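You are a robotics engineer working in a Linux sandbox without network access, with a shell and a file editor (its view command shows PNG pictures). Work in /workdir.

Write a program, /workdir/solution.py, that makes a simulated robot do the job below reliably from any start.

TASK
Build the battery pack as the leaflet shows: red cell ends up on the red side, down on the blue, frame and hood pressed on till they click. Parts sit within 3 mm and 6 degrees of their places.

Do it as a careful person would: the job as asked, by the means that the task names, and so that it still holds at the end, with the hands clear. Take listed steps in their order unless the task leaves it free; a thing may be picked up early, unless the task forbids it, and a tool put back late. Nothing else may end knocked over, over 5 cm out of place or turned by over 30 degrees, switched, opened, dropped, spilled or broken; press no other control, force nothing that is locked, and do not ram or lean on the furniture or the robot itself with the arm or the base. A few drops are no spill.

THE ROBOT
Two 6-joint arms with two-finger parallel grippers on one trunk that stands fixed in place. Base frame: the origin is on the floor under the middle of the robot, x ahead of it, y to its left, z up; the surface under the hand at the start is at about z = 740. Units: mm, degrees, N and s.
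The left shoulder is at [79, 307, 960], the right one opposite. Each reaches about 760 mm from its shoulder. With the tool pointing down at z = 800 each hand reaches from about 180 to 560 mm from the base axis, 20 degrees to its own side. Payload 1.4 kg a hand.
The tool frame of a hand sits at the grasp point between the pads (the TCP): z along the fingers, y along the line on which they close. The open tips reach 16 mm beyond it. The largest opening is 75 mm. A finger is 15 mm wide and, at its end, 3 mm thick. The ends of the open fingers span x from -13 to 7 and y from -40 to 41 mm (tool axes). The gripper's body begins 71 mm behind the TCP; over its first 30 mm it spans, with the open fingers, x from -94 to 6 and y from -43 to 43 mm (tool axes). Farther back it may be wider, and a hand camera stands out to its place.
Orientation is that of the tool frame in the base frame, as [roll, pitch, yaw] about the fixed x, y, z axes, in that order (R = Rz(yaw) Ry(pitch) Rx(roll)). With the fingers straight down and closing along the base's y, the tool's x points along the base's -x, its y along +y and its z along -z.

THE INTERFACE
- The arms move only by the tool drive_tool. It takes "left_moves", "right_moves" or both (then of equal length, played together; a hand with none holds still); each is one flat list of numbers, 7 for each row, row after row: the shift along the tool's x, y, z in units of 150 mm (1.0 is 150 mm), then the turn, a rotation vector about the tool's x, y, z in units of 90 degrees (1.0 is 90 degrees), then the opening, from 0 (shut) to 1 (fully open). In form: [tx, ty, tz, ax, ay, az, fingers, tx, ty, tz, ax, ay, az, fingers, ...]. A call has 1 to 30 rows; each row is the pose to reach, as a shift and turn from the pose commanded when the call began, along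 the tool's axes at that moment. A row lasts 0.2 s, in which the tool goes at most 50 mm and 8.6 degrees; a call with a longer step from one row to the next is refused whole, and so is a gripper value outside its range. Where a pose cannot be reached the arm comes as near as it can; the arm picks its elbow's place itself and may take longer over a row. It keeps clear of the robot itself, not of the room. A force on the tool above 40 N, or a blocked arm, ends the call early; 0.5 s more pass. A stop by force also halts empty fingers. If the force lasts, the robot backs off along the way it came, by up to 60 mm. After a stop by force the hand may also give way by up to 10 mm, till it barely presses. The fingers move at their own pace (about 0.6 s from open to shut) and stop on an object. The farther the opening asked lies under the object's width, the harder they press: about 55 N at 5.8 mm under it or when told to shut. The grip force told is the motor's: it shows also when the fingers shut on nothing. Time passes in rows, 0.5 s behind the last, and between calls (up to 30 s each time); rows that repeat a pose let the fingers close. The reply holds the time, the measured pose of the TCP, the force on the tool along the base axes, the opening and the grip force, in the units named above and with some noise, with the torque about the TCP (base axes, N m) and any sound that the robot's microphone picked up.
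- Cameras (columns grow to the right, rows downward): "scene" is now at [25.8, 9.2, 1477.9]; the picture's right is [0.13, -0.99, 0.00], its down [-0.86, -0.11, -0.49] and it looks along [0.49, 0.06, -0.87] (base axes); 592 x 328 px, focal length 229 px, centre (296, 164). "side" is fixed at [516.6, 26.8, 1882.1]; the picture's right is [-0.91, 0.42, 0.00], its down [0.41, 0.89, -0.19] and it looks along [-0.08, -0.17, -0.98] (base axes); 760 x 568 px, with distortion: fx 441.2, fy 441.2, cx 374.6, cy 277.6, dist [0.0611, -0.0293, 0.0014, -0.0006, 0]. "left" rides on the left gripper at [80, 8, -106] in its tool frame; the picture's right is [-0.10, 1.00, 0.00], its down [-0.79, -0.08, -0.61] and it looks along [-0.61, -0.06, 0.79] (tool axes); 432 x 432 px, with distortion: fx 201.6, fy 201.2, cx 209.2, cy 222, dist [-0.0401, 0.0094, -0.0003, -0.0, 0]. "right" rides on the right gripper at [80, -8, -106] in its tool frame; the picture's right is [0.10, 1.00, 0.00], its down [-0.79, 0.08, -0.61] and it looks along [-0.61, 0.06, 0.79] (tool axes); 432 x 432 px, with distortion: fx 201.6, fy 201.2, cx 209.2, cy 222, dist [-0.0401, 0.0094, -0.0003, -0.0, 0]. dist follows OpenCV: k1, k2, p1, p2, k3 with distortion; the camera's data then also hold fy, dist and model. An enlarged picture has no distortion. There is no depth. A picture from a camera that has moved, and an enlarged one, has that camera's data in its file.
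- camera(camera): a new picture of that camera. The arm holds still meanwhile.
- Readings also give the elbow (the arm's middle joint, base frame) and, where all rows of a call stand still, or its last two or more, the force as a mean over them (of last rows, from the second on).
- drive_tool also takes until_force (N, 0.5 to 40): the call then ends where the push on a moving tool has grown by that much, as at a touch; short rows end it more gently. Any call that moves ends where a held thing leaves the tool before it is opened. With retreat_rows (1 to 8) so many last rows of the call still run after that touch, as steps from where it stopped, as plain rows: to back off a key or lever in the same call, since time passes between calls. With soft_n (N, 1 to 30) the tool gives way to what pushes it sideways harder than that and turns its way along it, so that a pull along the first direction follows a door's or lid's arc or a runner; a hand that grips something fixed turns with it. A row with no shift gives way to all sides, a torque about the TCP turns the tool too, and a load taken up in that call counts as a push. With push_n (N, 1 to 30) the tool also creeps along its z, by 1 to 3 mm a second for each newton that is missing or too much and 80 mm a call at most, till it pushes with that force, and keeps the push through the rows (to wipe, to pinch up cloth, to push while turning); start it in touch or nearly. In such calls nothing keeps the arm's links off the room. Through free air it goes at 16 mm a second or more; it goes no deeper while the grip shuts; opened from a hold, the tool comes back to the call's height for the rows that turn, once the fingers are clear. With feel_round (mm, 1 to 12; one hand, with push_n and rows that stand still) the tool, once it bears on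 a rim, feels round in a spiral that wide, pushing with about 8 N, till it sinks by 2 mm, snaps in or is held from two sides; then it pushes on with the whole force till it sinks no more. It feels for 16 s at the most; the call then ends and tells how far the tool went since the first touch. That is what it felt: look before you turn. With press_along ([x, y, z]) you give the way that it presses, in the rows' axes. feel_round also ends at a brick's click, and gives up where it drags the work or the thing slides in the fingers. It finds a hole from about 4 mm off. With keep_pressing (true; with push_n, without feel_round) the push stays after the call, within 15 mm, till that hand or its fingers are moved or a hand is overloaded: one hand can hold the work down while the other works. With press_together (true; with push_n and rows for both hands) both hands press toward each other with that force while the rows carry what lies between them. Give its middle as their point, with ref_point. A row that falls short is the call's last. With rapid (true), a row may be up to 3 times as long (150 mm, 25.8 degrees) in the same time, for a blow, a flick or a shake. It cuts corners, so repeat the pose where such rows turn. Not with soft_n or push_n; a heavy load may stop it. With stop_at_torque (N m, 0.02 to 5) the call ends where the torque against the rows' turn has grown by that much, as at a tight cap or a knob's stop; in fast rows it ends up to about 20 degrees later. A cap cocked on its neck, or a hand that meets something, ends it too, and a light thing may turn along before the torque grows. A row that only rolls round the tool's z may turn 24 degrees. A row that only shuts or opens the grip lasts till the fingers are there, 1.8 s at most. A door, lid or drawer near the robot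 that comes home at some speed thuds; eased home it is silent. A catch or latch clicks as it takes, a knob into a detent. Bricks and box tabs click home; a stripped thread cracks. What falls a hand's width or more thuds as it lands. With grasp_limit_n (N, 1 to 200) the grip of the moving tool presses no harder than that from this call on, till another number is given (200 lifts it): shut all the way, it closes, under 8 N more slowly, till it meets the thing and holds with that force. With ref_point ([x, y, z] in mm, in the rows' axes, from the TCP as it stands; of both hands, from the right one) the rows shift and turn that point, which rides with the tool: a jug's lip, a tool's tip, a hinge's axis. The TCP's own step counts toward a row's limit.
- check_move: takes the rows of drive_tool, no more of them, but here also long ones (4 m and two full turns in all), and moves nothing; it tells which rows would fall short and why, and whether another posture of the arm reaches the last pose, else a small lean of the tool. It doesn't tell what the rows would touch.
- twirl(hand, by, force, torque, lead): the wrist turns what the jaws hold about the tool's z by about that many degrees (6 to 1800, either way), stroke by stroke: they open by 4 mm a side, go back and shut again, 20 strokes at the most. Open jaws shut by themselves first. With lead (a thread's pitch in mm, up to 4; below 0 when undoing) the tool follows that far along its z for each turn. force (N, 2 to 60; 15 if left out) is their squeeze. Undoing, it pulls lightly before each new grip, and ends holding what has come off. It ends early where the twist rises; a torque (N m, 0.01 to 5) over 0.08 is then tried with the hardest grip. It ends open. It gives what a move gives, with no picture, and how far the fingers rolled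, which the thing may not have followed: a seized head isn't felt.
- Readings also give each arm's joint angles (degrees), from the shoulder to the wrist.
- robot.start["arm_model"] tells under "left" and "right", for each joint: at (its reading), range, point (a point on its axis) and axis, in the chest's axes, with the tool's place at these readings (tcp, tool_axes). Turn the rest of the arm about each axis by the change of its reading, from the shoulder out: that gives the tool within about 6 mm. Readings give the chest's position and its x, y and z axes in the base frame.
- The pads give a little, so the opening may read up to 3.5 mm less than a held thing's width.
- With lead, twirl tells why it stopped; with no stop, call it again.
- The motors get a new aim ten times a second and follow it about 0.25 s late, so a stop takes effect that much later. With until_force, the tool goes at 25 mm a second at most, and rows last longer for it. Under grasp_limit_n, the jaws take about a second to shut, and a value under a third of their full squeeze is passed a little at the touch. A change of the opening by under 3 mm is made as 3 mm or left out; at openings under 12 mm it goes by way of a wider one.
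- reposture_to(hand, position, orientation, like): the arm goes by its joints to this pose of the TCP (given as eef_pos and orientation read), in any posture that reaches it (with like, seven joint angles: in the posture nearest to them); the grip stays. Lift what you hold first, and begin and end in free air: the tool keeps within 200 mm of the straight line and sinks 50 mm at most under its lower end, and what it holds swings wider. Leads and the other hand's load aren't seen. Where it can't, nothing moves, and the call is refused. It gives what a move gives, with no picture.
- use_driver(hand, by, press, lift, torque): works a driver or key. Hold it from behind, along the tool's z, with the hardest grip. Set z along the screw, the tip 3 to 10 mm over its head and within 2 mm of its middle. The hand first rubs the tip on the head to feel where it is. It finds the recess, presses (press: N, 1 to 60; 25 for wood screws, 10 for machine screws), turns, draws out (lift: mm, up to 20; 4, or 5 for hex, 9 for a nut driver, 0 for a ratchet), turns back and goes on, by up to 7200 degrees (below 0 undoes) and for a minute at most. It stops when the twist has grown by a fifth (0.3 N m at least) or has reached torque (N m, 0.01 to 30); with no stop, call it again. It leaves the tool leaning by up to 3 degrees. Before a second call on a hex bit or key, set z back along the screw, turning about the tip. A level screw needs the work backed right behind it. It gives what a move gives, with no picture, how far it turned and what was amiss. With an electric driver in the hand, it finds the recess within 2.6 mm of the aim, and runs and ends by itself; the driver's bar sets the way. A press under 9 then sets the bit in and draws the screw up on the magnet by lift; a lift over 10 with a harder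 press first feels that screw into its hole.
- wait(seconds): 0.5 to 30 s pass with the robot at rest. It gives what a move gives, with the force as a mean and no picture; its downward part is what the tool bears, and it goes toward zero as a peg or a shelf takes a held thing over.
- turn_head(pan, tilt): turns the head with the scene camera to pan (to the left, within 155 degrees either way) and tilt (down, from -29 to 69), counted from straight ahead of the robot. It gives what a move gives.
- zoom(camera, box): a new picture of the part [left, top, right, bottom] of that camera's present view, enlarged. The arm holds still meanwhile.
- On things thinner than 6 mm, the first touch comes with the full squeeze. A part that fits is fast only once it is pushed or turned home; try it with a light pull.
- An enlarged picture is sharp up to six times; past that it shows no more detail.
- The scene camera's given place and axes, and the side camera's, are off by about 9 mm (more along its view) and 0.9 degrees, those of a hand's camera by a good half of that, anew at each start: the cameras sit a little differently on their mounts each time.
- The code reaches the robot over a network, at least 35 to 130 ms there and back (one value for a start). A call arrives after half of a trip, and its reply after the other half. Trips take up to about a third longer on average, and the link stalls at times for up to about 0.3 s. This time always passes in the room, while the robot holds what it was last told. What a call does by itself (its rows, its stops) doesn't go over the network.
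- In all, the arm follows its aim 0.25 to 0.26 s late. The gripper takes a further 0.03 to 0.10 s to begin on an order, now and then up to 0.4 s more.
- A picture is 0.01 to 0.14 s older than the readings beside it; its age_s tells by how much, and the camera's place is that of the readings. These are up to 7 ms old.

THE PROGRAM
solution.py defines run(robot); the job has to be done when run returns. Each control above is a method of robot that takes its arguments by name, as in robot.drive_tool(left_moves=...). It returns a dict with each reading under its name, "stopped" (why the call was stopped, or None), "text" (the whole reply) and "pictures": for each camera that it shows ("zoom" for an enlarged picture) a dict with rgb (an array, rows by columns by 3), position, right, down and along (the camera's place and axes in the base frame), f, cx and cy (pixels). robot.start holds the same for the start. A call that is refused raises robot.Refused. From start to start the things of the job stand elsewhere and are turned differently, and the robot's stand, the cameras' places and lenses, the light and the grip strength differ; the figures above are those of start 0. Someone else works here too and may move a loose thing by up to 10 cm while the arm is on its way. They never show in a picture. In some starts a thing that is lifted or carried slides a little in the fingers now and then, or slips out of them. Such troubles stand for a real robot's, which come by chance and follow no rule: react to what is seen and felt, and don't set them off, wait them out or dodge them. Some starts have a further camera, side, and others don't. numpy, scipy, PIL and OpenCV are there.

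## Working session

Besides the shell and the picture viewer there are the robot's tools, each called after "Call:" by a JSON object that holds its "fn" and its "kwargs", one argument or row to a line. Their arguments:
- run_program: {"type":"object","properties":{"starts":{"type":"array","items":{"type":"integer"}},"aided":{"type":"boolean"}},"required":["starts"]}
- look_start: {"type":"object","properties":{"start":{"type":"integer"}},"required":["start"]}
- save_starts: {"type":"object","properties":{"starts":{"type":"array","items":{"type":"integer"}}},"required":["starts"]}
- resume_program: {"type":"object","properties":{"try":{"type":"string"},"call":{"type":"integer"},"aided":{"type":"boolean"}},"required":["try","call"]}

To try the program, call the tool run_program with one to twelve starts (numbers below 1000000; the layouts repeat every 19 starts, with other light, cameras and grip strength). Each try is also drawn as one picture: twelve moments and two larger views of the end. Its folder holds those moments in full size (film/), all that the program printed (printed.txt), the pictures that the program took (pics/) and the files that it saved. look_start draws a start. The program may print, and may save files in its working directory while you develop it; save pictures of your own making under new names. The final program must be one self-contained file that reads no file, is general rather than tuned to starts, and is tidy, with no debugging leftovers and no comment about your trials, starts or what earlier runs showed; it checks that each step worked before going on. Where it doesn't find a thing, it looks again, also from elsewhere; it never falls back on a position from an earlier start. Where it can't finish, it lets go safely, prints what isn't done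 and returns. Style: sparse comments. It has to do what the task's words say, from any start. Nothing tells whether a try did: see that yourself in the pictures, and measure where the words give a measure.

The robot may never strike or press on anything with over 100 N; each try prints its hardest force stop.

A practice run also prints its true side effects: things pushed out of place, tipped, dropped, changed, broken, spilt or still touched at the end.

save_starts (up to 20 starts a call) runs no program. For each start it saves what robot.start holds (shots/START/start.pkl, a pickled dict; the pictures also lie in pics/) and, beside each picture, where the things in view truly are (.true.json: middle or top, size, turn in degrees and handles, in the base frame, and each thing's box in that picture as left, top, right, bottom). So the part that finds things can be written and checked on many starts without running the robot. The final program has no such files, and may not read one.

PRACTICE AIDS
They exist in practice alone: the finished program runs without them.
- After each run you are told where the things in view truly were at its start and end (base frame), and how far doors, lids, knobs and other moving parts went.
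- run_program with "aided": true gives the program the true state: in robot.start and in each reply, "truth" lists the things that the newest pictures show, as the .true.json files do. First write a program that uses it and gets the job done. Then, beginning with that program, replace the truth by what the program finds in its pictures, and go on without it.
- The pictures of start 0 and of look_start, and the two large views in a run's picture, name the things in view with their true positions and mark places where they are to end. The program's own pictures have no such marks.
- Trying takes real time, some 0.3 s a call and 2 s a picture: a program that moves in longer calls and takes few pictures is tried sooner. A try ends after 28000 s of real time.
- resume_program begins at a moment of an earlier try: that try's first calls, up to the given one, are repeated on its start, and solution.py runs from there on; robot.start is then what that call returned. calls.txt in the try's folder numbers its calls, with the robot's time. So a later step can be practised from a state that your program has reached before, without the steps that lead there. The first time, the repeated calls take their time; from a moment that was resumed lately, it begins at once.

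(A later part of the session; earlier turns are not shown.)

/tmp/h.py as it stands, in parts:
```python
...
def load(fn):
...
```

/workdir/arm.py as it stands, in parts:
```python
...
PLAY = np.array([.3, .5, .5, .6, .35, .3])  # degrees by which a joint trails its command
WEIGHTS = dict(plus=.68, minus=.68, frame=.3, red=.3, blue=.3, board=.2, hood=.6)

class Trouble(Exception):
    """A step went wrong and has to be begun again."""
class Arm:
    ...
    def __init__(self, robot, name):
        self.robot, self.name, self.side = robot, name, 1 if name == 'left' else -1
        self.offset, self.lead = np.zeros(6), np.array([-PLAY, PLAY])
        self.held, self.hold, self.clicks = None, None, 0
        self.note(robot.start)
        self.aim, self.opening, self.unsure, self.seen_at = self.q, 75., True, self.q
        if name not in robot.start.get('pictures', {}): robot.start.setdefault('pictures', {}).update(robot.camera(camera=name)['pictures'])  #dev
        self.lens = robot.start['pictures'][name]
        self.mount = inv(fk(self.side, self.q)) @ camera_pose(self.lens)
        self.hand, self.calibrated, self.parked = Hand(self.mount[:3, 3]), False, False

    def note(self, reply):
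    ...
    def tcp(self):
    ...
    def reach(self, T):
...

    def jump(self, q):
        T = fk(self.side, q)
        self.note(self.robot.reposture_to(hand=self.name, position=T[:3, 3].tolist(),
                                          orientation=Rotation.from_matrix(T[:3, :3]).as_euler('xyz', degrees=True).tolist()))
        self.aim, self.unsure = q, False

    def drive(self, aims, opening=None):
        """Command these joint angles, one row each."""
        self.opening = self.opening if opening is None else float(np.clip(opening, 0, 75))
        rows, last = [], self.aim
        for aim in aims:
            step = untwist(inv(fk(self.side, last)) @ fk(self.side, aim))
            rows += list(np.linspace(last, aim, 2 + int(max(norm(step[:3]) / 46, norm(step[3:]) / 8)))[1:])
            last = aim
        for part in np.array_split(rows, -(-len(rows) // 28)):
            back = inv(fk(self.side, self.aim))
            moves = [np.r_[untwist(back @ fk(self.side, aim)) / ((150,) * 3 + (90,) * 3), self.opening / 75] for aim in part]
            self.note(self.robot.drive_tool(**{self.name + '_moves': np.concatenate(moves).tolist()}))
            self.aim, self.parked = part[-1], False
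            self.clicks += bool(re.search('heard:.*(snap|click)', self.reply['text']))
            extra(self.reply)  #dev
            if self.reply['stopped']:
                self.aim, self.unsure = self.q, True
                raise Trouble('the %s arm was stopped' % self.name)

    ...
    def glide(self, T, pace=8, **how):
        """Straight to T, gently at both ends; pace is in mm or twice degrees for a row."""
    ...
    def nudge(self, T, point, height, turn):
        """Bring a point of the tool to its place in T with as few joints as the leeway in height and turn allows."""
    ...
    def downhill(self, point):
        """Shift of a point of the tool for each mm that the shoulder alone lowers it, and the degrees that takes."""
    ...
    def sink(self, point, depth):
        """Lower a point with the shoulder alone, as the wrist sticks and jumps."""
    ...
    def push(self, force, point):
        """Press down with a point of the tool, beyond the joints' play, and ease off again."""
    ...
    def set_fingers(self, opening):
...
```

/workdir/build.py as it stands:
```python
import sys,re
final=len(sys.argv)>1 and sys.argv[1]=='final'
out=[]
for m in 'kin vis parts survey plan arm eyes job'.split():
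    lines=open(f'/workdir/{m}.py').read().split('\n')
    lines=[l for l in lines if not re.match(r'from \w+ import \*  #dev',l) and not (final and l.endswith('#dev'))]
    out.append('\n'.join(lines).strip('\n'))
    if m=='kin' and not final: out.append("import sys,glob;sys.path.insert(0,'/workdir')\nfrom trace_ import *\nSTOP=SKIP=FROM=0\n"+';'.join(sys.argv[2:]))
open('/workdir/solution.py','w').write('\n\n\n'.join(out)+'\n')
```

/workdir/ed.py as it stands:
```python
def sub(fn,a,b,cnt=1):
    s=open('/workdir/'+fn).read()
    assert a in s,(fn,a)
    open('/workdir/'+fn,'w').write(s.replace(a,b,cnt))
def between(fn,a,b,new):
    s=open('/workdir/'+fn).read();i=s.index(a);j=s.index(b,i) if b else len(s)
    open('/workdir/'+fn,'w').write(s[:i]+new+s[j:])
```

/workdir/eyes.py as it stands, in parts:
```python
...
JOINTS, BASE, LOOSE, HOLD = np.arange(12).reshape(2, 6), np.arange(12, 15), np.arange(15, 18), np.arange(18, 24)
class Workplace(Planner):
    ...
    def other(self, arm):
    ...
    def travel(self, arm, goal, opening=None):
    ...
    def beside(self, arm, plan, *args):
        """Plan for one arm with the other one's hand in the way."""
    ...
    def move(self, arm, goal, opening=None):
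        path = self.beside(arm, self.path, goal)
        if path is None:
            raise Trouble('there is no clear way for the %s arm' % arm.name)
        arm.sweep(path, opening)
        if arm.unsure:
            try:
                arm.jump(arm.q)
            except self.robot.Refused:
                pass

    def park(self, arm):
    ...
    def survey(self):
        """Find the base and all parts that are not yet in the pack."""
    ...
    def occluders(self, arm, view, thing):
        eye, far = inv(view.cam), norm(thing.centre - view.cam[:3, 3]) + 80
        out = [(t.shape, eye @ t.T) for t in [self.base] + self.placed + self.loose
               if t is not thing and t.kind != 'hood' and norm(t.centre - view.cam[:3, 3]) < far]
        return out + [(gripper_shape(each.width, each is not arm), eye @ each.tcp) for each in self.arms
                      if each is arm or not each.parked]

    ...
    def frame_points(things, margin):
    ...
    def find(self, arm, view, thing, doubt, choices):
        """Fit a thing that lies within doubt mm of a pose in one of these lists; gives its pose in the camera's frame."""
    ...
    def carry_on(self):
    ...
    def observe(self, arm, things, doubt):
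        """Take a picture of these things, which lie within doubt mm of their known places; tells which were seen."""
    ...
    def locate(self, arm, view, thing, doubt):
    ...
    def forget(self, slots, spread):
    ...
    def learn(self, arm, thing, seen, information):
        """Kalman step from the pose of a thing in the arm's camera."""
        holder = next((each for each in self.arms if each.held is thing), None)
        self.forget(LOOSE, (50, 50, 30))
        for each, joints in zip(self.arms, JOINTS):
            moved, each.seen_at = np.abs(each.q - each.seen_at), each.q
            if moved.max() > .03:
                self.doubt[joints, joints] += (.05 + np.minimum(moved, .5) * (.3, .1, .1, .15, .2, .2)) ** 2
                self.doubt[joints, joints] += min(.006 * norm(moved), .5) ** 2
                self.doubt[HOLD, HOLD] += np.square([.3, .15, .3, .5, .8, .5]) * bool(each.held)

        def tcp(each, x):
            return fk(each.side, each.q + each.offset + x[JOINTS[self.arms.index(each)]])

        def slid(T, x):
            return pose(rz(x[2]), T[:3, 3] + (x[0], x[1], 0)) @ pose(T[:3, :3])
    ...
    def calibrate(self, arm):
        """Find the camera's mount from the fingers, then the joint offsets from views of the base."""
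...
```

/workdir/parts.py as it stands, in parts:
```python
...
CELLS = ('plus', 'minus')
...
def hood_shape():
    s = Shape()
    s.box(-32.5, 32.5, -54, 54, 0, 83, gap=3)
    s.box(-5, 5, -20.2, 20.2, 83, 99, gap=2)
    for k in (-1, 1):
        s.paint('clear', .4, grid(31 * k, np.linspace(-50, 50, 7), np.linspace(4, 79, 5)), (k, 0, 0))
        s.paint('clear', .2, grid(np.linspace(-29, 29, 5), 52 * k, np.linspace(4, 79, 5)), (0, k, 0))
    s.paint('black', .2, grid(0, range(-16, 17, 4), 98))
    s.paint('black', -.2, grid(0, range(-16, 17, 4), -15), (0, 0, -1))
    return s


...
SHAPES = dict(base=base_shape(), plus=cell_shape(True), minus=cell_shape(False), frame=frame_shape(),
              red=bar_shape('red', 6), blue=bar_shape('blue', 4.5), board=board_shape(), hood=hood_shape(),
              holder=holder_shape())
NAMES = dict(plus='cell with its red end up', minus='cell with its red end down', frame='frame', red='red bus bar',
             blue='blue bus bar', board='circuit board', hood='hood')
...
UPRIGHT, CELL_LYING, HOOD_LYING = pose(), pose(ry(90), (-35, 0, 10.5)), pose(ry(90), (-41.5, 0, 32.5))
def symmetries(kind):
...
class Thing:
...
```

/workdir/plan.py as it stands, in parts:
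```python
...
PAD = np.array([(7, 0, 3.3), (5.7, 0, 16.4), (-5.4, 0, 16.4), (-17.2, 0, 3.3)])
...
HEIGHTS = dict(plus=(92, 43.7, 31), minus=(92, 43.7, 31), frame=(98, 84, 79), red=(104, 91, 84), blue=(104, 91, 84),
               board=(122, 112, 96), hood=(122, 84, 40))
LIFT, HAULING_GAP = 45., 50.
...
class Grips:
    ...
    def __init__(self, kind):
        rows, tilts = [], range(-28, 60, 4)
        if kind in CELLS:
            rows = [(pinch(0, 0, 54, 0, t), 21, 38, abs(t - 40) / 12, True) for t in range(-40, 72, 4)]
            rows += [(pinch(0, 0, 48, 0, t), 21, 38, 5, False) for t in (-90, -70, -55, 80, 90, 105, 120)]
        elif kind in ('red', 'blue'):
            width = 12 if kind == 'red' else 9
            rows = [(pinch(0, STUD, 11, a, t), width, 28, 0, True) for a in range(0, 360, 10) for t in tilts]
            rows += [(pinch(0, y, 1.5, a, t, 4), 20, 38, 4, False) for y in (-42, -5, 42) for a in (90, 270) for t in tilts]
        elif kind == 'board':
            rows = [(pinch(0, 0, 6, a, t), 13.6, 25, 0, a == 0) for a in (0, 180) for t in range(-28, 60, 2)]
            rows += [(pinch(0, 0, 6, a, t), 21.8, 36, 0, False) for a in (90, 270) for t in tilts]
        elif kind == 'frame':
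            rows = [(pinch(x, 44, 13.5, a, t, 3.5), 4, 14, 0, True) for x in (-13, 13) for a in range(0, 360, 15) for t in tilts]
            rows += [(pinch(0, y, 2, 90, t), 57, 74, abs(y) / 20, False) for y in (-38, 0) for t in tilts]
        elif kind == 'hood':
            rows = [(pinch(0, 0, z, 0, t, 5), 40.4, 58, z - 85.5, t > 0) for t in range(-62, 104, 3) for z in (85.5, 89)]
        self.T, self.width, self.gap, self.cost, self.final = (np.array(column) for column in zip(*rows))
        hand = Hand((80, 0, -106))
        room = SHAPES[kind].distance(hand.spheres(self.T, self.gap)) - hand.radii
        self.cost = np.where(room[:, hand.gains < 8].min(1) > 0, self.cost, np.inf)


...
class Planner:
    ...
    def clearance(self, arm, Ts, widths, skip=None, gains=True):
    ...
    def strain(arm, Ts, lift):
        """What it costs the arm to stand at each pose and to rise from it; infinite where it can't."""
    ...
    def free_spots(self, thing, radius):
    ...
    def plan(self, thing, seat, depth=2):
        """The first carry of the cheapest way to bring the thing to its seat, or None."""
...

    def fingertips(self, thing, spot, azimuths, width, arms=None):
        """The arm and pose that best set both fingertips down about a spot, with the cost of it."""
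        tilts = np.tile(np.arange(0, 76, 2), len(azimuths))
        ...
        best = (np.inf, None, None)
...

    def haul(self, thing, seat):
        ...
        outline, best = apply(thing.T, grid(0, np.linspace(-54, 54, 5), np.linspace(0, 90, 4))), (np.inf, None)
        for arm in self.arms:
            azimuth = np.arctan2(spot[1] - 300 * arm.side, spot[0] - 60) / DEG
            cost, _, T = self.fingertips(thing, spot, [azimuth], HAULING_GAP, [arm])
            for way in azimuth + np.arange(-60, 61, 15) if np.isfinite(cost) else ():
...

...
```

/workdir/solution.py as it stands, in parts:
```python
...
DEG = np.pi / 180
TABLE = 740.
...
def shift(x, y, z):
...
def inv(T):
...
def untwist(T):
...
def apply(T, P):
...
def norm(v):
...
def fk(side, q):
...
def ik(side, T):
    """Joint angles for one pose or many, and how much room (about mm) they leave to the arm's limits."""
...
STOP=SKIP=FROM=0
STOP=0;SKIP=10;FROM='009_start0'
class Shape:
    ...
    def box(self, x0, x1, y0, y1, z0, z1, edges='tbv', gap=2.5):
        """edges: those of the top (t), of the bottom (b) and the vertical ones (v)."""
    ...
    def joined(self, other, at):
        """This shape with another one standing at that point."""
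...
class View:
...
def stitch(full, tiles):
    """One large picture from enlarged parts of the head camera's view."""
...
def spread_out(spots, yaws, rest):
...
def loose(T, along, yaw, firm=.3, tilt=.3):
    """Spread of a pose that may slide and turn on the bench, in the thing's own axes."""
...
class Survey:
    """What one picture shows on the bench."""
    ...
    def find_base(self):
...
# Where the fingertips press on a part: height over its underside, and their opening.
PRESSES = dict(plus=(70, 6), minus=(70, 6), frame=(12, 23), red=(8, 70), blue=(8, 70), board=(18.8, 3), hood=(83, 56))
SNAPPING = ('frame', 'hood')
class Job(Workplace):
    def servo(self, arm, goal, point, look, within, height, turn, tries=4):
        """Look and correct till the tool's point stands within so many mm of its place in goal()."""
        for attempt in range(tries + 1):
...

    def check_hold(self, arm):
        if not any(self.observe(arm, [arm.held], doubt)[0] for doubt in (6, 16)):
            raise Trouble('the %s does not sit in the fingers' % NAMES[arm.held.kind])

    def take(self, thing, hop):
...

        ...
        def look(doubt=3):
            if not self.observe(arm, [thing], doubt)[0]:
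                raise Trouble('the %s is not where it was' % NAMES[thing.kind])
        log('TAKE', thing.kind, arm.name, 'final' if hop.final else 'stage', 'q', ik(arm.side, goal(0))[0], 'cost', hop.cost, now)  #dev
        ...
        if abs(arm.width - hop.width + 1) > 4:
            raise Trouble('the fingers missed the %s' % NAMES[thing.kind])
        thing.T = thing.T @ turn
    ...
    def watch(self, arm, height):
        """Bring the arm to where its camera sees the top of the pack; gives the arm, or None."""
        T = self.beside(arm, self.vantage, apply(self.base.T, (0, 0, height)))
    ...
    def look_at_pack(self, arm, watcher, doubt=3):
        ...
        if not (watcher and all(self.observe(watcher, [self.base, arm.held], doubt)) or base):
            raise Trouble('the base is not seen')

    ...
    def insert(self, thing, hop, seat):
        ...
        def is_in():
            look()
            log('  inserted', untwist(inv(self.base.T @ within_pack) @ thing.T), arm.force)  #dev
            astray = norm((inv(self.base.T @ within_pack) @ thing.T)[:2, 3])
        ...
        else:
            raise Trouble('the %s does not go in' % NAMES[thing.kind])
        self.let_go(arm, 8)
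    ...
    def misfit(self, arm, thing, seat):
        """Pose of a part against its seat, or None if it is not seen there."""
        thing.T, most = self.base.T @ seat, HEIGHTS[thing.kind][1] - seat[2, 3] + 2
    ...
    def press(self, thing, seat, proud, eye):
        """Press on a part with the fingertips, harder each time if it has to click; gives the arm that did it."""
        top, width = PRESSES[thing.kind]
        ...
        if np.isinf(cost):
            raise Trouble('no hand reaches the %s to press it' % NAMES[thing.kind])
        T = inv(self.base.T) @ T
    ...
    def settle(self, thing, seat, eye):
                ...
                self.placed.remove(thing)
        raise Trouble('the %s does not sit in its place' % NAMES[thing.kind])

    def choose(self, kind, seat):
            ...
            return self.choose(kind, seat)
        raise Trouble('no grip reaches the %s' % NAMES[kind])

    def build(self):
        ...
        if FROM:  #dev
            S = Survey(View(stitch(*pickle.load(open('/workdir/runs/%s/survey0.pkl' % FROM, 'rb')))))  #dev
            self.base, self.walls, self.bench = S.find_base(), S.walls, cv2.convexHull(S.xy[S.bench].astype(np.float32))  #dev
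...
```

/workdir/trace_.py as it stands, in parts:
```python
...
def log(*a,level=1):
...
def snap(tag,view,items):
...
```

```bash
cd /workdir
cat > /tmp/e.py <<'EOF'
from ed import *
sub('parts.py',"s.box(-5, 5, -20.2, 20.2, 83, 99, gap=2)","s.box(-5.3, 5.3, -21.8, 21.8, 83, 99, gap=2)")
sub('plan.py',"40.4, 58, z - 85.5","44, 60, z - 85.5")
sub('arm.py',"hood=.6)","hood=1.2)")
sub('job.py',"hood=(83, 56)","hood=(83, 60)")
sub('eyes.py',"if t is not thing and t.kind != 'hood' and norm","if t is not thing and norm")
sub('eyes.py',"""            if moved.max() > .03:
                self.doubt[joints, joints] += (.05""","""            self.doubt[joints, joints] += .03 ** 2
            if moved.max() > .03:
                self.doubt[joints, joints] += (.05""")
between('arm.py',"    def jump(self, q):","    def drive(",'''    def jump(self, q):
        """Go by the joints, which also settles where the arm is commanded to be."""
        T = fk(self.side, q)
        angles = Rotation.from_matrix(T[:3, :3]).as_euler('xyz', degrees=True)
        try:
            self.note(self.robot.reposture_to(hand=self.name, position=T[:3, 3].tolist(), orientation=angles.tolist(),
                                              like=list(self.reply[self.name + '_joint angles'])))
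        except self.robot.Refused as refusal:
            raise Trouble('the %s arm cannot go there: %s' % (self.name, refusal))
        self.aim, self.unsure = q, False

''')
sub('arm.py',"raise Trouble('the %s arm was stopped' % self.name)","raise Trouble('the %s arm was stopped: %s' % (self.name, self.reply['stopped']))")
sub('eyes.py','''        if arm.unsure:
            try:
                arm.jump(arm.q)
            except self.robot.Refused:
                pass
''','''        if arm.unsure:
            arm.jump(arm.q)
''')
sub('plan.py',"    def fingertips(self",'''    def way_down(self, arm):
        """A pose on the bench at which the arm can put down what it holds, just as it holds it."""
        thing = arm.held
        rests = self.rests(thing)
        if thing.kind in CELLS:
            rests = np.r_[rests, spread_out(self.free_spots(thing, 40), range(0, 360, 30), CELL_LYING)]
        poses = (rests[:, None] @ symmetries(thing.kind)).reshape(-1, 4, 4)
        Ts = poses @ arm.hold
        cost = self.strain(arm, Ts, LIFT) + 5 * np.abs(Ts[:, 2, 1]) + norm(poses[:, :2, 3] - (430, 130 * arm.side)) / 60
        cost += 30 * (poses[:, 2, 2] < .5) * (thing.kind in CELLS)
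        for k in np.argsort(cost)[:min(300, np.isfinite(cost).sum())]:
            if self.clearance(arm, Ts[[k]], np.array([arm.width + 14]), thing)[0] > 3:
                return poses[k]
        raise Trouble('there is no place to put the %s down' % NAMES[thing.kind])

    def fingertips(self''')
EOF
python3 /tmp/e.py; cat > job.py <<'EOF'
from eyes import *  #dev

WITHIN = dict(plus=1.1, minus=1.1, frame=.9, red=.7, blue=.7, board=.9, hood=.8)
# Where the fingertips press on a part: height over its underside, and their opening.
PRESSES = dict(plus=(70, 6), minus=(70, 6), frame=(12, 23), red=(8, 70), blue=(8, 70), board=(18.8, 3), hood=(83, 60))
SNAPPING = ('frame', 'hood')
PATIENCE = 8


class Job(Workplace):
    def __init__(self, robot):
        super().__init__(robot)
        self.seating, self.heard = None, 0

    def servo(self, arm, goal, point, look, within, height, turn, tries=4):
        """Look and correct till the tool's point stands within so many mm of its place in goal()."""
        for attempt in range(tries + 1):
            look()
            error = apply(goal(), point()) - apply(arm.tcp, point())
            twisted = norm(untwist(inv(arm.tcp) @ goal())[3:])
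            log('   servo', error, twisted)  #dev
            if norm(error[:2]) < within * (1 + .1 * attempt) and abs(error[2]) < 1.3 * height and twisted < 1.7 * turn:
                return
            if attempt < tries:
                arm.nudge(goal(), point(), height, turn)

    def approach(self, arm, thing, grip, gap, steps):
        """Bring the open fingers down to a pose on a loose thing, by steps of height, and leeway across and in height."""
        def look(doubt=3):
            if not (self.observe(arm, [thing], doubt)[0] or doubt < 9 and self.observe(arm, [thing], 9)[0]):
                raise Trouble('the %s is not where it was' % NAMES[thing.kind])
        self.travel(arm, shift(0, 0, LIFT) @ thing.T @ grip, gap)
        look(18)
        for up, within, height in steps:
            def goal():
                return shift(0, 0, up) @ thing.T @ grip
            arm.glide(goal(), 8 if up > 15 else 4)
            self.servo(arm, goal, lambda: PAD[1], look, within, height, 1.3)

    def check_hold(self, arm):
        if not any(self.observe(arm, [arm.held], doubt)[0] for doubt in (6, 16)):
            raise Trouble('the %s does not sit in the fingers' % NAMES[arm.held.kind])

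    def take(self, thing, hop):
        arm = hop.arm
        log('TAKE', thing.kind, arm.name, 'final' if hop.final else 'stage', 'q', ik(arm.side, hop.source @ hop.grip)[0], 'cost', hop.cost, now)  #dev
        turn = inv(thing.T) @ hop.source
        self.approach(arm, thing, turn @ hop.grip, hop.gap, [(22, 2, 3), (0, 1.4, .7 if thing.kind == 'frame' else 1.3)])
        arm.set_fingers(0)
        log('  gripped', arm.width, hop.width)  #dev
        if abs(arm.width - hop.width + 1) > min(4, hop.width * .45):
            arm.set_fingers(hop.gap)
            raise Trouble('the fingers missed the %s' % NAMES[thing.kind])
        thing.T = thing.T @ turn
        arm.held, arm.hold, arm.gripped = thing, inv(thing.T) @ arm.tcp, arm.width
        self.forget(HOLD, (2, 2, 2, 2, 3, 2))
        arm.glide(shift(0, 0, LIFT) @ arm.tcp, 6, free=False)
        self.check_hold(arm)

    def drag(self, thing, arm, T, move):
        log('DRAG', arm.name, ik(arm.side, T)[0], move, now)  #dev
        self.approach(arm, thing, inv(thing.T) @ T, HAULING_GAP, [(8, 4, 3)])
        arm.glide(shift(0, 0, -8) @ arm.tcp, 3, free=False)
        arm.haul(move, 3)
        arm.glide(shift(0, 0, LIFT) @ arm.tcp, 5, free=False)
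        thing.T = shift(*move) @ thing.T
        if not self.observe(arm, [thing], 35)[0]:
            self.survey()

    def watch(self, arm, height):
        """Bring the arm to where its camera sees the top of the pack; gives the arm, or None."""
        T = self.beside(arm, self.vantage, apply(self.base.T, (0, 0, height)))
        if T is None:
            return None
        if norm(T[:3, 3] - arm.tcp[:3, 3]) > 40:
            self.move(arm, T, 75)
            log('WATCH', inv(self.base.T) @ arm.tcp @ arm.mount[:, 3], arm.q)  #dev
        return arm if self.observe(arm, [self.base], 14)[0] else None

    def look_at_pack(self, arm, watcher, doubt=3):
        base, held = self.observe(arm, [self.base, arm.held], doubt) if arm.held.kind != 'hood' else (False, False)
        if not held:
            self.check_hold(arm)
        if not (watcher and all(self.observe(watcher, [self.base, arm.held], doubt)) or base):
            if doubt > 14:
                raise Trouble('the base is not seen')
            self.look_at_pack(arm, watcher, 20)

    def let_go(self, arm, gap):
        arm.held = None
        arm.set_fingers(arm.width + gap)
        arm.glide(shift(0, 0, 30) @ arm.tcp, 5, free=False)

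    def set_down(self, arm, target, gap):
        thing = arm.held
        self.travel(arm, shift(0, 0, LIFT) @ target @ arm.hold)
        self.observe(arm, [thing], 8)
        arm.glide(shift(0, 0, 8) @ target @ arm.hold)
        arm.glide(shift(0, 0, -3) @ target @ arm.hold, 2, free=False)
        arm.push(1, inv(arm.hold)[:3, 3])
        self.carry_on()
        log('  down', untwist(inv(target) @ thing.T))  #dev
        thing.T = shift(*(thing.T - target)[:2, 3], 0) @ target
        self.let_go(arm, gap)
        self.observe(arm, [thing], 10)

    def insert(self, thing, hop, seat):
        arm, (hover, mouth, release) = hop.arm, HEIGHTS[thing.kind]
        within_pack = inv(self.base.T) @ hop.target
        cell = thing.kind in CELLS
        aside = np.array([np.sign(seat[0, 3]) * 2.5 * cell, 0])

        def goal(z, off):
            return self.base.T @ shift(*off, z - release) @ within_pack @ arm.hold

        def point():
            return inv(arm.hold)[:3, 3]

        def height():
            return apply(inv(self.base.T) @ arm.tcp, point())[2]

        def poised(off):
            return shift(*arm.downhill(point())[0] * -np.clip(height() - mouth, 2.5, 4.5)) @ goal(mouth, off)

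        def look(doubt=3):
            self.look_at_pack(arm, watcher, doubt)

        def is_in():
            look()
            log('  inserted', untwist(inv(self.base.T @ within_pack) @ thing.T), arm.force)  #dev
            astray = norm((inv(self.base.T @ within_pack) @ thing.T)[:2, 3])
            return height() < release + min((mouth - release) * .55, 8) and astray < 3.5
        log('INSERT', thing.kind, 'q', ik(arm.side, goal(mouth, aside))[0], now)  #dev
        self.travel(arm, goal(hover, aside))
        self.seating, self.heard = thing, self.clicks()
        watcher = None if cell else self.watch(self.other(arm), mouth)
        look(14)
        last = goal(release, (0, 0))[None]
        if arm.reach(last)[1][0] < 2 or self.clearance(arm, last, np.array([arm.width + 4]), thing, False)[0] < -2.5:
            raise Trouble('the %s has shifted too far in the fingers' % NAMES[thing.kind])
        for z in (hover - 3, mouth + 11) if hover - mouth > 20 else ():
            arm.glide(goal(z, aside), 5, free=z > mouth + 11)
            self.servo(arm, lambda: goal(z, aside), point, look, 1.8, 2.5, .8, 0 if cell and z < hover - 3 else 3)
        for off in ((0, 0), (0, 0), (.7, 0), (-.7, 0), (0, .7), (0, -.7)):
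            arm.glide(poised(off), 3)
            self.servo(arm, lambda: poised(off), point, look, WITHIN[thing.kind], 1.2, .6, 7)
            arm.sink(point(), height() - mouth + 3)
            log('  sunk', height() - mouth)  #dev
            if mouth - release > 10:
                arm.glide(goal(release, off), 3, free=False)
            for force in (1, 2.5):
                if height() > release + 2:
                    arm.push(force, point())
            if is_in():
                self.let_go(arm, 8)
                self.loose.remove(thing)
                return self.settle(watcher or arm)
            arm.glide(goal(mouth + 7, off), 4, free=False)
            look()
        raise Trouble('the %s does not go in' % NAMES[thing.kind])

    def misfit(self, arm, thing, seat):
        """Pose of a part against its seat, or None if it is not seen there."""
        thing.T, most = self.base.T @ seat, HEIGHTS[thing.kind][1] - seat[2, 3] + 2
        view = arm.look(self.frame_points([self.base, thing], 8))
        self.placed.append(thing)
        self.locate(arm, view, self.base, 5)
        self.placed.remove(thing)
        seen, quality, _ = self.find(arm, view, thing, 2.5, [[shift(0, 0, z) @ thing.T for z in np.arange(0, most, 2.5)]])
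        n = snap('seated', view, [(thing.shape, seen, self.occluders(arm, view, thing))])  #dev
        error = untwist(inv(thing.T) @ view.cam @ seen)
        log('  seated', n, thing.kind, quality, error)  #dev
        return error if quality > .35 else None

    def press(self, thing, proud, eye):
        """Press on a part with the fingertips, harder each time if it has to click; gives the arm that did it."""
        top, width = PRESSES[thing.kind]
        yaw = np.arctan2(self.base.T[1, 0], self.base.T[0, 0]) / DEG
        swings = range(-60, 61, 10) if thing.kind in CELLS else (0,) if thing.kind in ('red', 'blue') else (-10, 0, 10)
        cost, arm, T = self.fingertips(thing, apply(thing.T, (0, 0, top + proud)), yaw + np.array(swings), width)
        if np.isinf(cost):
            raise Trouble('no hand reaches the %s to press it' % NAMES[thing.kind])
        T = inv(self.base.T) @ T

        def goal(up):
            return self.base.T @ shift(0, 0, up) @ T

        def look(doubt=3):
            self.observe(arm, [self.base], doubt)
        log('PRESS', thing.kind, arm.name, ik(arm.side, goal(0))[0], now)  #dev
        thing.T = shift(0, 0, proud) @ thing.T
        (self.travel if arm is eye else self.move)(arm, goal(25), width)
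        look(8)
        arm.glide(goal(6), 4)
        self.servo(arm, lambda: goal(6), lambda: PAD[1], look, 2, 2.5, 1.5, 3)
        arm.glide(goal(0), 3, free=False)
        for force in (2, 15, 23, 28, 32) if thing.kind in SNAPPING else (3,):
            if self.clicks() == self.heard:
                arm.push(force, PAD[1])
        arm.glide(goal(25), 5, free=False)
        return arm

    def clicks(self):
        return sum(arm.clicks for arm in self.arms)

    def settle(self, eye):
        """Press the part that was let go over the pack home where it needs that, and see that it sits."""
        thing, seat = self.seating, self.todo[0][1]
        for attempt in range(4):
            error = self.misfit(eye, thing, seat)
            if error is None:
                break
            if abs(error[2]) < 1.8 and (thing.kind not in SNAPPING or self.clicks() > self.heard):
                if thing.kind in CELLS or thing.kind == 'frame':
                    self.base.shape = self.base.shape.joined(thing.shape, seat[:3, 3])
                else:
                    self.placed.append(thing)
                self.seating = None
                self.todo.pop(0)
                return
            self.placed.append(thing)
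            arm = self.press(thing, max(error[2], 0), eye)
            if thing.kind in CELLS:
                eye = arm
            elif arm is eye:
                self.watch(eye, HEIGHTS[thing.kind][1])
            self.placed.remove(thing)
        raise Trouble('the %s does not sit in its place' % NAMES[thing.kind])

    def choose(self, kind, seat):
        things = [t for t in self.loose if t.kind == kind]
        if not things:
            raise Trouble('the %s is not seen' % NAMES[kind])
        for depth in (0, 2):
            hops = [(t, self.plan(t, seat, depth)) for t in things]
            hops = [(t, hop) for t, hop in hops if hop]
            if hops:
                return min(hops, key=lambda c: c[1].cost + 1.5 * c[1].arm.parked)
        return things[0], None

    def step(self):
        """One carry or drag toward the next seat."""
        kind, seat = self.todo[0]
        thing, hop = self.choose(kind, seat)
        if not hop:
            haul = kind == 'hood' and self.haul(thing, seat)
            if not haul:
                raise Trouble('no grip reaches the %s' % NAMES[kind])
            return self.drag(thing, *haul)
        self.take(thing, hop)
        if hop.final:
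            self.insert(thing, hop, seat)
        else:
            self.set_down(hop.arm, hop.target, hop.gap - hop.width)

    def withdraw(self):
        """Lift the hands clear, put down what they hold, and park them."""
        for arm in self.arms:
            if arm.held and arm.width < .5 * arm.gripped:
                self.loose.remove(arm.held)
                arm.held = None
            if self.base and not arm.parked and arm.tcp[2, 3] < TABLE + 190:
                arm.glide(shift(0, 0, 35) @ arm.tcp, 5, free=False)
            if arm.unsure and self.base:
                arm.jump(arm.q)
        for arm in sorted(self.arms, key=lambda each: not each.held):
            if arm.held:
                self.seating = None
                self.set_down(arm, self.way_down(arm), 14)
            self.park(arm)

    def regroup(self):
        """From any state: hands out of the way, and a fresh look at everything."""
        if self.seating and self.seating not in self.placed and not any(arm.held for arm in self.arms):
            self.placed.append(self.seating)
        self.withdraw()
        self.survey()
        if not self.base:
            raise Trouble('the base is not seen')
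        for arm in self.arms:
            if not arm.calibrated:
                self.calibrate(arm)
        if self.seating:
            thing = self.seating
            eye = self.watch(self.arms[int(self.base.T[1, 3] < 0)], HEIGHTS[thing.kind][1])
            self.placed.remove(thing)
            if eye and sum(t.kind == thing.kind for t in self.loose) < sum(kind == thing.kind for kind, _ in self.todo):
                self.settle(eye)
            self.seating = None

    def build(self):
        skipped, self.todo = self.todo[:SKIP], self.todo[SKIP:]  #dev
        if FROM:  #dev
            S = Survey(View(stitch(*pickle.load(open('/workdir/runs/%s/survey0.pkl' % FROM, 'rb')))))  #dev
            self.base, self.walls, self.bench = S.find_base(), S.walls, cv2.convexHull(S.xy[S.bench].astype(np.float32))  #dev
        for kind, seat in skipped:  #dev
            if kind in CELLS or kind == 'frame': self.base.shape = self.base.shape.joined(SHAPES[kind], seat[:3, 3])  #dev
            else: self.placed.append(Thing(kind, self.base.T @ seat))  #dev
        lost, moves = True, 0
        while self.todo and moves < PATIENCE:
            left = len(self.todo)
            if left <= STOP: break  #dev
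            try:
                if lost:
                    self.regroup()
                lost = False
                if len(self.todo) == left:
                    self.step()
            except Trouble as trouble:
                print('Setback:', trouble)
                log('TROUBLE', trouble, now)  #dev
                lost = True
            moves = moves + 1 if len(self.todo) == left else 0
        try:
            self.withdraw()
        except Trouble as trouble:
            print('Setback:', trouble)
        log('END', len(self.todo), now, time.time() - T0)  #dev
        print('Not done: ' + ', '.join(NAMES[kind] for kind, _ in self.todo) if self.todo else 'The pack is built.')


def run(robot):
    Job(robot).build()
EOF
python3 - <<'EOF'
from ed import *
sub('arm.py',"self.held, self.hold, self.clicks = None, None, 0","self.held, self.hold, self.gripped, self.clicks = None, None, 0, 0")
sub('eyes.py',"""        for arm in self.arms:
            self.park(arm)
        kinds, best""","""        for arm in self.arms:
            self.park(arm)
        kinds, best""")
EOF
python3 build.py dev; python3 -c "import ast;ast.parse(open('solution.py').read())"
```

```text
(no output)
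```

Call:
{"fn": "run_program", "kwargs": {
  "starts": [1,2,3,4]
}}

```text
start 1: the program ran to its end; ended at 271 s after 171 calls; force stops 0; side effects: none; picture: runs/022_start1/film.png
truly, at the start (base frame, mm): green pack cell middle [473.0, 95.0, 775.0], turned -139.0 degrees; green pack cell middle [627.0, 187.0, 775.0], turned -171.0 degrees; green pack cell middle [333.0, -35.0, 775.0], turned 83.0 degrees; green pack cell middle [441.0, 266.0, 779.0], turned -70.0 degrees; green pack cell middle [377.0, 296.0, 779.0], turned -70.0 degrees; green pack cell middle [407.0, 360.0, 779.0], turned -70.0 degrees; red bus bar middle [471.0, -81.0, 754.0], turned -29.0 degrees; blue bus bar middle [641.0, -379.0, 754.0], turned 163.0 degrees; green circuit board middle [579.0, -251.0, 749.0], turned -173.0 degrees; white spacer frame middle [264.0, -144.0, 749.0], turned 89.0 degrees; clear pack hood middle [449.0, -201.0, 773.0], turned 154.0 degrees; yellow cell holder middle [401.0, 304.0, 751.0], turned -70.0 degrees; pack base middle [580.0, 10.0, 781.0], turned -90.0 degrees
truly, at the end (base frame, mm): green pack cell middle [473.0, 95.0, 775.0], turned -139.0 degrees; green pack cell middle [627.0, 187.0, 775.0], turned -171.0 degrees; green pack cell middle [333.0, -35.0, 775.0], turned 83.0 degrees; green pack cell middle [553.0, 206.0, 751.0], turned -98.0 degrees; green pack cell middle [593.0, 9.0, 789.0], turned -103.0 degrees; green pack cell middle [581.0, 452.0, 751.0], turned -114.0 degrees; red bus bar middle [471.0, -81.0, 754.0], turned -29.0 degrees; blue bus bar middle [641.0, -379.0, 754.0], turned 163.0 degrees; green circuit board middle [579.0, -251.0, 749.0], turned -173.0 degrees; white spacer frame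 middle [264.0, -144.0, 749.0], turned 89.0 degrees; clear pack hood middle [449.0, -201.0, 773.0], turned 154.0 degrees
Setback: the left arm was stopped: stopped in row 11 (left hand): the held thing left the tool; the commanded pose is now the measured one
Setback: the left arm was stopped: stopped in row 14 (left hand): the held thing left the tool; the commanded pose is now the measured one
Setback: no grip reaches the cell with its red end down
Setback: no grip reaches the cell with its red end down
Setback: no grip reaches the cell with its red end down
Setback: no grip reaches the cell with its red end down
Setback: no grip reaches the cell with its red end down
Setback: no grip reaches the cell with its red end down
Setback: no grip reaches the cell with its red end down
Setback: no grip reaches the cell with its red end down
Not done: cell with its red end down, cell with its red end down, cell with its red end up, cell with its red end up, cell with its red end up, frame, blue bus bar, red bus bar, circuit board, hood

start 2: the program ran to its end; ended at 844 s after 461 calls; force stops 0; side effects: none; picture: runs/022_start2/film.png
truly, at the start (base frame, mm): green pack cell middle [457.0, 298.0, 775.0], turned -2.0 degrees; green pack cell middle [441.0, 24.0, 775.0], turned 162.0 degrees; green pack cell middle [647.0, 108.0, 775.0], turned -110.0 degrees; green pack cell middle [485.0, 140.0, 779.0], turned -90.0 degrees; green pack cell middle [435.0, 190.0, 779.0], turned -90.0 degrees; green pack cell middle [485.0, 240.0, 779.0], turned -90.0 degrees; red bus bar middle [444.0, -323.0, 754.0], turned -161.0 degrees; blue bus bar middle [453.0, -153.0, 754.0], turned 105.0 degrees; green circuit board middle [355.0, -200.0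, 749.0], turned 82.0 degrees; white spacer frame middle [495.0, -516.0, 749.0], turned 145.0 degrees; clear pack hood middle [224.0, -263.0, 773.0], turned 104.0 degrees; thing middle [521.0, 515.0, 778.0], turned -90.0 degrees; yellow cell holder middle [460.0, 190.0, 751.0], turned -90.0 degrees; pack base middle [580.0, -90.0, 781.0], turned -90.0 degrees; thing middle [627.0, 515.0, 778.0], turned -90.0 degrees; thing middle [521.0, 725.0, 778.0], turned -90.0 degrees
truly, at the end (base frame, mm): green pack cell middle [567.0, -115.0, 789.0], turned -45.0 degrees; green pack cell middle [567.0, -90.0, 789.0], turned 141.0 degrees; green pack cell middle [567.0, -64.0, 789.0], turned -131.0 degrees; green pack cell middle [593.0, -90.0, 789.0], turned -107.0 degrees; green pack cell middle [593.0, -116.0, 789.0], turned -123.0 degrees; green pack cell middle [593.0, -64.0, 789.0], turned -142.0 degrees; red bus bar middle [566.0, -90.0, 838.0], turned -90.0 degrees; blue bus bar middle [592.0, -90.0, 838.0], turned -90.0 degrees; green circuit board middle [579.0, -90.0, 842.0], turned -90.0 degrees; white spacer frame middle [580.0, -90.0, 822.0], turned -90.0 degrees; clear pack hood middle [580.0, -90.0, 824.0], turned 89.0 degrees
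The pack is built.

start 3: the program ran to its end; ended at 804 s after 490 calls; force stops 0; side effects: none; picture: runs/022_start3/film.png
truly, at the start (base frame, mm): green pack cell middle [499.0, 214.0, 775.0], turned 6.0 degrees; green pack cell middle [372.0, -6.0, 775.0], turned -160.0 degrees; green pack cell middle [476.0, -236.0, 775.0], turned -111.0 degrees; green pack cell middle [592.0, 28.0, 779.0], turned -115.0 degrees; green pack cell middle [568.0, 95.0, 779.0], turned -115.0 degrees; green pack cell middle [634.0, 119.0, 779.0], turned -115.0 degrees; red bus bar middle [412.0, -177.0, 754.0], turned -172.0 degrees; blue bus bar middle [553.0, -192.0, 754.0], turned -72.0 degrees; green circuit board middle [499.0, -58.0, 749.0], turned -93.0 degrees; white spacer frame middle [509.0, -333.0, 749.0], turned -179.0 degrees; clear pack hood middle [475.0, -476.0, 773.0], turned 87.0 degrees; thing middle [571.0, 465.0, 778.0], turned -90.0 degrees; pack base middle [630.0, -140.0, 781.0], turned -90.0 degrees; thing middle [571.0, 675.0, 778.0], turned -90.0 degrees
truly, at the end (base frame, mm): green pack cell middle [617.0, -115.0, 789.0], turned -32.0 degrees; green pack cell middle [617.0, -141.0, 789.0], turned 177.0 degrees; green pack cell middle [617.0, -166.0, 789.0], turned -107.0 degrees; green pack cell middle [643.0, -141.0, 789.0], turned -123.0 degrees; green pack cell middle [643.0, -167.0, 789.0], turned -139.0 degrees; green pack cell middle [642.0, -115.0, 789.0], turned -109.0 degrees; red bus bar middle [617.0, -141.0, 838.0], turned -90.0 degrees; blue bus bar middle [643.0, -141.0, 838.0], turned -90.0 degrees; green circuit board middle [631.0, -141.0, 842.0], turned -90.0 degrees; white spacer frame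 middle [630.0, -141.0, 822.0], turned -90.0 degrees; clear pack hood middle [630.0, -141.0, 824.0], turned 90.0 degrees
Setback: the right arm was stopped: stopped in row 10 (right hand): the arm was blocked (hand on something outside); the commanded pose is now the measured one
The pack is built.

start 4: the program ran to its end; ended at 991 s after 519 calls; force stops 0; side effects: none; picture: runs/022_start4/film.png
truly, at the start (base frame, mm): green pack cell middle [529.0, 118.0, 775.0], turned -177.0 degrees; green pack cell middle [580.0, 427.0, 775.0], turned 128.0 degrees; green pack cell middle [412.0, 242.0, 775.0], turned 25.0 degrees; green pack cell middle [558.0, 258.0, 779.0], turned -98.0 degrees; green pack cell middle [515.0, 315.0, 779.0], turned -98.0 degrees; green pack cell middle [572.0, 357.0, 779.0], turned -98.0 degrees; red bus bar middle [674.0, -107.0, 754.0], turned 80.0 degrees; blue bus bar middle [335.0, -341.0, 754.0], turned 143.0 degrees; green circuit board middle [502.0, 27.0, 749.0], turned 95.0 degrees; white spacer frame middle [399.0, 108.0, 749.0], turned 55.0 degrees; clear pack hood middle [784.0, -212.0, 773.0], turned -161.0 degrees; yellow cell holder middle [540.0, 311.0, 751.0], turned -98.0 degrees; thing middle [571.0, 665.0, 778.0], turned -90.0 degrees; pack base middle [630.0, 60.0, 781.0], turned -90.0 degrees
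truly, at the end (base frame, mm): green pack cell middle [617.0, 33.0, 789.0], turned 169.0 degrees; green pack cell middle [617.0, 59.0, 789.0], turned 98.0 degrees; green pack cell middle [617.0, 85.0, 789.0], turned 14.0 degrees; green pack cell middle [643.0, 85.0, 789.0], turned -107.0 degrees; green pack cell middle [643.0, 59.0, 789.0], turned -124.0 degrees; green pack cell middle [643.0, 33.0, 789.0], turned -121.0 degrees; red bus bar middle [617.0, 59.0, 838.0], turned -90.0 degrees; blue bus bar middle [643.0, 59.0, 838.0], turned -90.0 degrees; green circuit board middle [629.0, 60.0, 842.0], turned -89.0 degrees; white spacer frame middle [629.0, 59.0, 822.0], turned 90.0 degrees; clear pack hood middle [784.0, -212.0, 773.0], turned -161.0 degrees
Setback: the hood is not where it was
Setback: the hood is not where it was
Setback: the hood is not where it was
Setback: the hood is not where it was
Setback: the hood is not where it was
Setback: the hood is not where it was
Setback: the hood is not where it was
Not done: hood
```

```bash
cd /workdir
for s in 1 2 3 4; do grep END runs/022_start$s/log.txt; stat -c %y runs/022_start$s/survey0.pkl runs/022_start$s/film.png; done; V="offset\|  mv \|LAG" ./lg 022_start1 TAKE | head -120
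```

```text
END 10 [220.6] 212.62
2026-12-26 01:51:52.254332143 +0000
1970-01-01 00:00:00.000000000 +0000
END 0 [844.0] 554.43
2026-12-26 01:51:52.958332172 +0000
1970-01-01 00:00:00.000000000 +0000
END 0 [803.7] 559.19
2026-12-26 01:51:53.186332182 +0000
1970-01-01 00:00:00.000000000 +0000
END 1 [990.6] 616.41
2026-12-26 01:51:52.814332166 +0000
1970-01-01 00:00:00.000000000 +0000
TAKE minus left final q [-6.09 14.59 141.01 -19.56 2.73 2.79] cost 3.81 [64.4]
 see 9 l minus q 0.79 moved [7.88 3.1 -2.16 0.39 2.17 0. ]
 see 10 l minus q 0.73 moved [-1.31 2. 0.57 0.05 0.6 0. ]
 servo [0.83 0.89 2.05] 0.25
 see 11 l minus q 0.78 moved [1.07 -0.64 0.35 -0.13 -1.4 -0. ]
 servo [1.78 -0.94 1.48] 0.91
 see 12 l minus q 0.76 moved [0.49 0.12 0.26 -0.05 -0.9 -0. ]
 servo [-1.67 -0.52 0.08] 0.96
 see 13 l minus q 0.77 moved [1.41 -0.05 -0.15 -0.32 -0.72 -0. ]
 servo [0.87 0.58 1.54] 1.26
 gripped 19.60 21
 see 14 l minus q 0.79 moved [-2.06 -0.18 0.22 0.17 -0.32 0. ]
INSERT minus q [-29.09 54.47 61.96 20.66 2.38 1.88] [96.2]
 TEXT 98.90 stopped in row 11 (left hand): the held thing left the tool; the commanded pose is now the measured one
TROUBLE the left arm was stopped: stopped in row 11 (left hand): the held thing left the tool; the commanded pose is now the measured one [98.9]
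survey [('blue', [636, -399], 0), ('board', [577, -269], 0), ('red', [474, -96], 0), ('holder', [412, 294], 0), ('frame', [266, -160], 0), ('minus', [390, 285], 0), ('plu
TAKE minus left final q [10.55 11.28 145.61 -20.59 7.47 7.47] cost 3.91 [111.4]
 see 15 l minus q 0.76 moved [-2.78 3.26 -1.03 0.38 1.2 0. ]
 see 16 l minus q 0.76 moved [-0.9 1.51 0.32 0.37 0.32 0. ]
 servo [-1.02 1.56 0.47] 0.21
 see 17 l minus q 0.78 moved [-0.23 0.15 0.21 0.34 -0.25 0. ]
 servo [0.02 -1.05 0.47] 0.19
 gripped 19.60 21
 see 18 l minus q 0.80 moved [-0.92 0.36 0.27 -0.42 -0.5 0. ]
INSERT minus q [-29.32 53.35 64.4 18.13 1.47 1.93] [135.8]
 TEXT 139.30 heard: thud
 TEXT 139.30 stopped in row 14 (left hand): the held thing left the tool; the commanded pose is now the measured one
TROUBLE the left arm was stopped: stopped in row 14 (left hand): the held thing left the tool; the commanded pose is now the measured one [139.3]
survey [('holder', [412, 295], 0), ('red', [474, -96], 0), ('blue', [637, -400], 0), ('board', [577, -270], 0), ('frame', [266, -160], 0), ('plus', [480, 83], 0), ('plus'
TAKE minus left final q [-3.15 4.82 153.84 -22.82 -2.03 -2.42] cost 4.19 [151.7]
 see 19 l minus q 0.76 moved [-3.6 0.76 -0.54 -0.17 1.28 0. ]
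 see 20 l minus q 0.77 moved [-0.64 1. 0.38 -0.13 0.42 0. ]
 servo [-0.31 2.04 -0.32] 0.14
 see 21 l minus q 0.76 moved [-0.63 0.05 0.23 0.01 0.35 0. ]
 servo [1.05 0.59 1.38] 0.40
 see 22 l minus q 0.79 moved [0.24 0.03 0.19 0.14 -0.24 -0. ]
 servo [-0.16 -0.56 0.25] 0.26
 gripped 19.60 21
 see 23 l minus q 0.77 moved [-1.25 0. 0.14 -0.49 -0.19 0. ]
INSERT minus q [-29.28 52.97 65.25 17.28 1.66 2.05] [178.6]
 see 24 l base q 0.72 moved [2.24 -4.64 3.47 -0.9 -0.67 -0.01]
 see 25 l minus q 0.77 moved [0.03 -0.21 0.12 -0.14 -0.15 -0. ]
 see 26 l base q 0.72 moved [0.07 -0.42 0.03 -0.29 -0.17 -0.01]
 see 27 l minus q 0.75 moved [-0.08 0.04 0.13 0.05 -0.39 -0. ]
 servo [-0.32 -1.27 0.58] 0.30
 see 28 l base q 0.73 moved [0.76 -0.49 -0.16 -0.41 -0.17 -0.33]
 see 29 l minus q 0.72 moved [-0.05 0.13 -0.08 0.29 0.03 -0. ]
 servo [-0.93 0.64 -3.49] 0.45
 see 30 l base q 0.71 moved [-0.72 -0.08 -0.77 -0.18 0.09 -0.17]
 see 31 l minus q 0.72 moved [-0.07 -0.11 0.07 -0.11 -0.16 -0. ]
 servo [-1.29 0.6 -3.41] 0.46
 see 32 l base q 0.69 moved [0.39 0.72 0.01 -0.14 0.08 0.04]
 see 33 l minus q 0.76 moved [-0.09 -0.01 0.03 -0.01 -0. -0. ]
 servo [0.11 -0. -1.67] 0.26
 see 34 l base q 0.70 moved [0.26 0.15 -0.11 -0.07 0.04 0.01]
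 see 35 l minus q 0.74 moved [-0.07 -0.1 0.02 -0.12 -0.14 -0. ]
 servo [0.27 0.18 -0.98] 0.17
 sunk -0.40
 see 36 l base q 0.72 moved [0.02 0.77 0.31 0.21 0.01 0.16]
 see 37 l minus q 0.73 moved [0.44 0.08 -0.08 -0.19 0.06 0. ]
 inserted [-1.07 -0.11 -0.34 0.08 0.35 -0.08] [-1.2 0.3 -0.8]
 see 38 l base q 0.72 moved [0.21 0.09 0.67 -0.08 -0.15 -0.1 ]
 seated 39 minus 0.74 [0.76 -0.88 -0.4 0.74 1.05 -0. ]
TROUBLE no grip reaches the cell with its red end down [206.1]
survey [('holder', [412, 295], 0), ('blue', [635, -397], 0), ('red', [472, -94], 0), ('board', [575, -267], 0), ('frame', [264, -158], 0), ('plus', [479, 85], 0), ('plus'
TROUBLE no grip reaches the cell with its red end down [220.6]
survey [('holder', [412, 295], 0), ('blue', [635, -397], 0), ('red', [472, -94], 0), ('board', [575, -267], 0), ('frame', [264, -158], 0), ('plus', [479, 85], 0), ('plus'
TROUBLE no grip reaches the cell with its red end down [220.6]
survey [('holder', [412, 295], 0), ('red', [472, -94], 0), ('blue', [635, -397], 0), ('board', [575, -267], 0), ('frame', [264, -158], 0), ('plus', [635, 177], 0), ('plus
TROUBLE no grip reaches the cell with its red end down [220.6]
survey [('holder', [412, 295], 0), ('board', [575, -267], 0), ('blue', [635, -397], 0), ('red', [472, -94], 0), ('frame', [264, -158], 0), ('plus', [479, 85], 0), ('plus'
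TROUBLE no grip reaches the cell with its red end down [220.6]
survey [('holder', [412, 295], 0), ('blue', [635, -397], 0), ('red', [472, -94], 0), ('board', [575, -267], 0), ('frame', [264, -158], 0), ('plus', [635, 177], 0), ('plus
TROUBLE no grip reaches the cell with its red end down [220.6]
survey [('holder', [412, 295], 0), ('blue', [635, -397], 0), ('red', [472, -94], 0), ('board', [575, -267], 0), ('frame', [264, -158], 0), ('plus', [479, 85], 0), ('plus'
TROUBLE no grip reaches the cell with its red end down [220.6]
survey [('holder', [412, 295], 0), ('blue', [635, -397], 0), ('red', [472, -94], 0), ('board', [575, -267], 0), ('frame', [264, -158], 0), ('plus', [479, 85], 0), ('plus'
TROUBLE no grip reaches the cell with its red end down [220.6]
END 10 [220.6] 212.62
```

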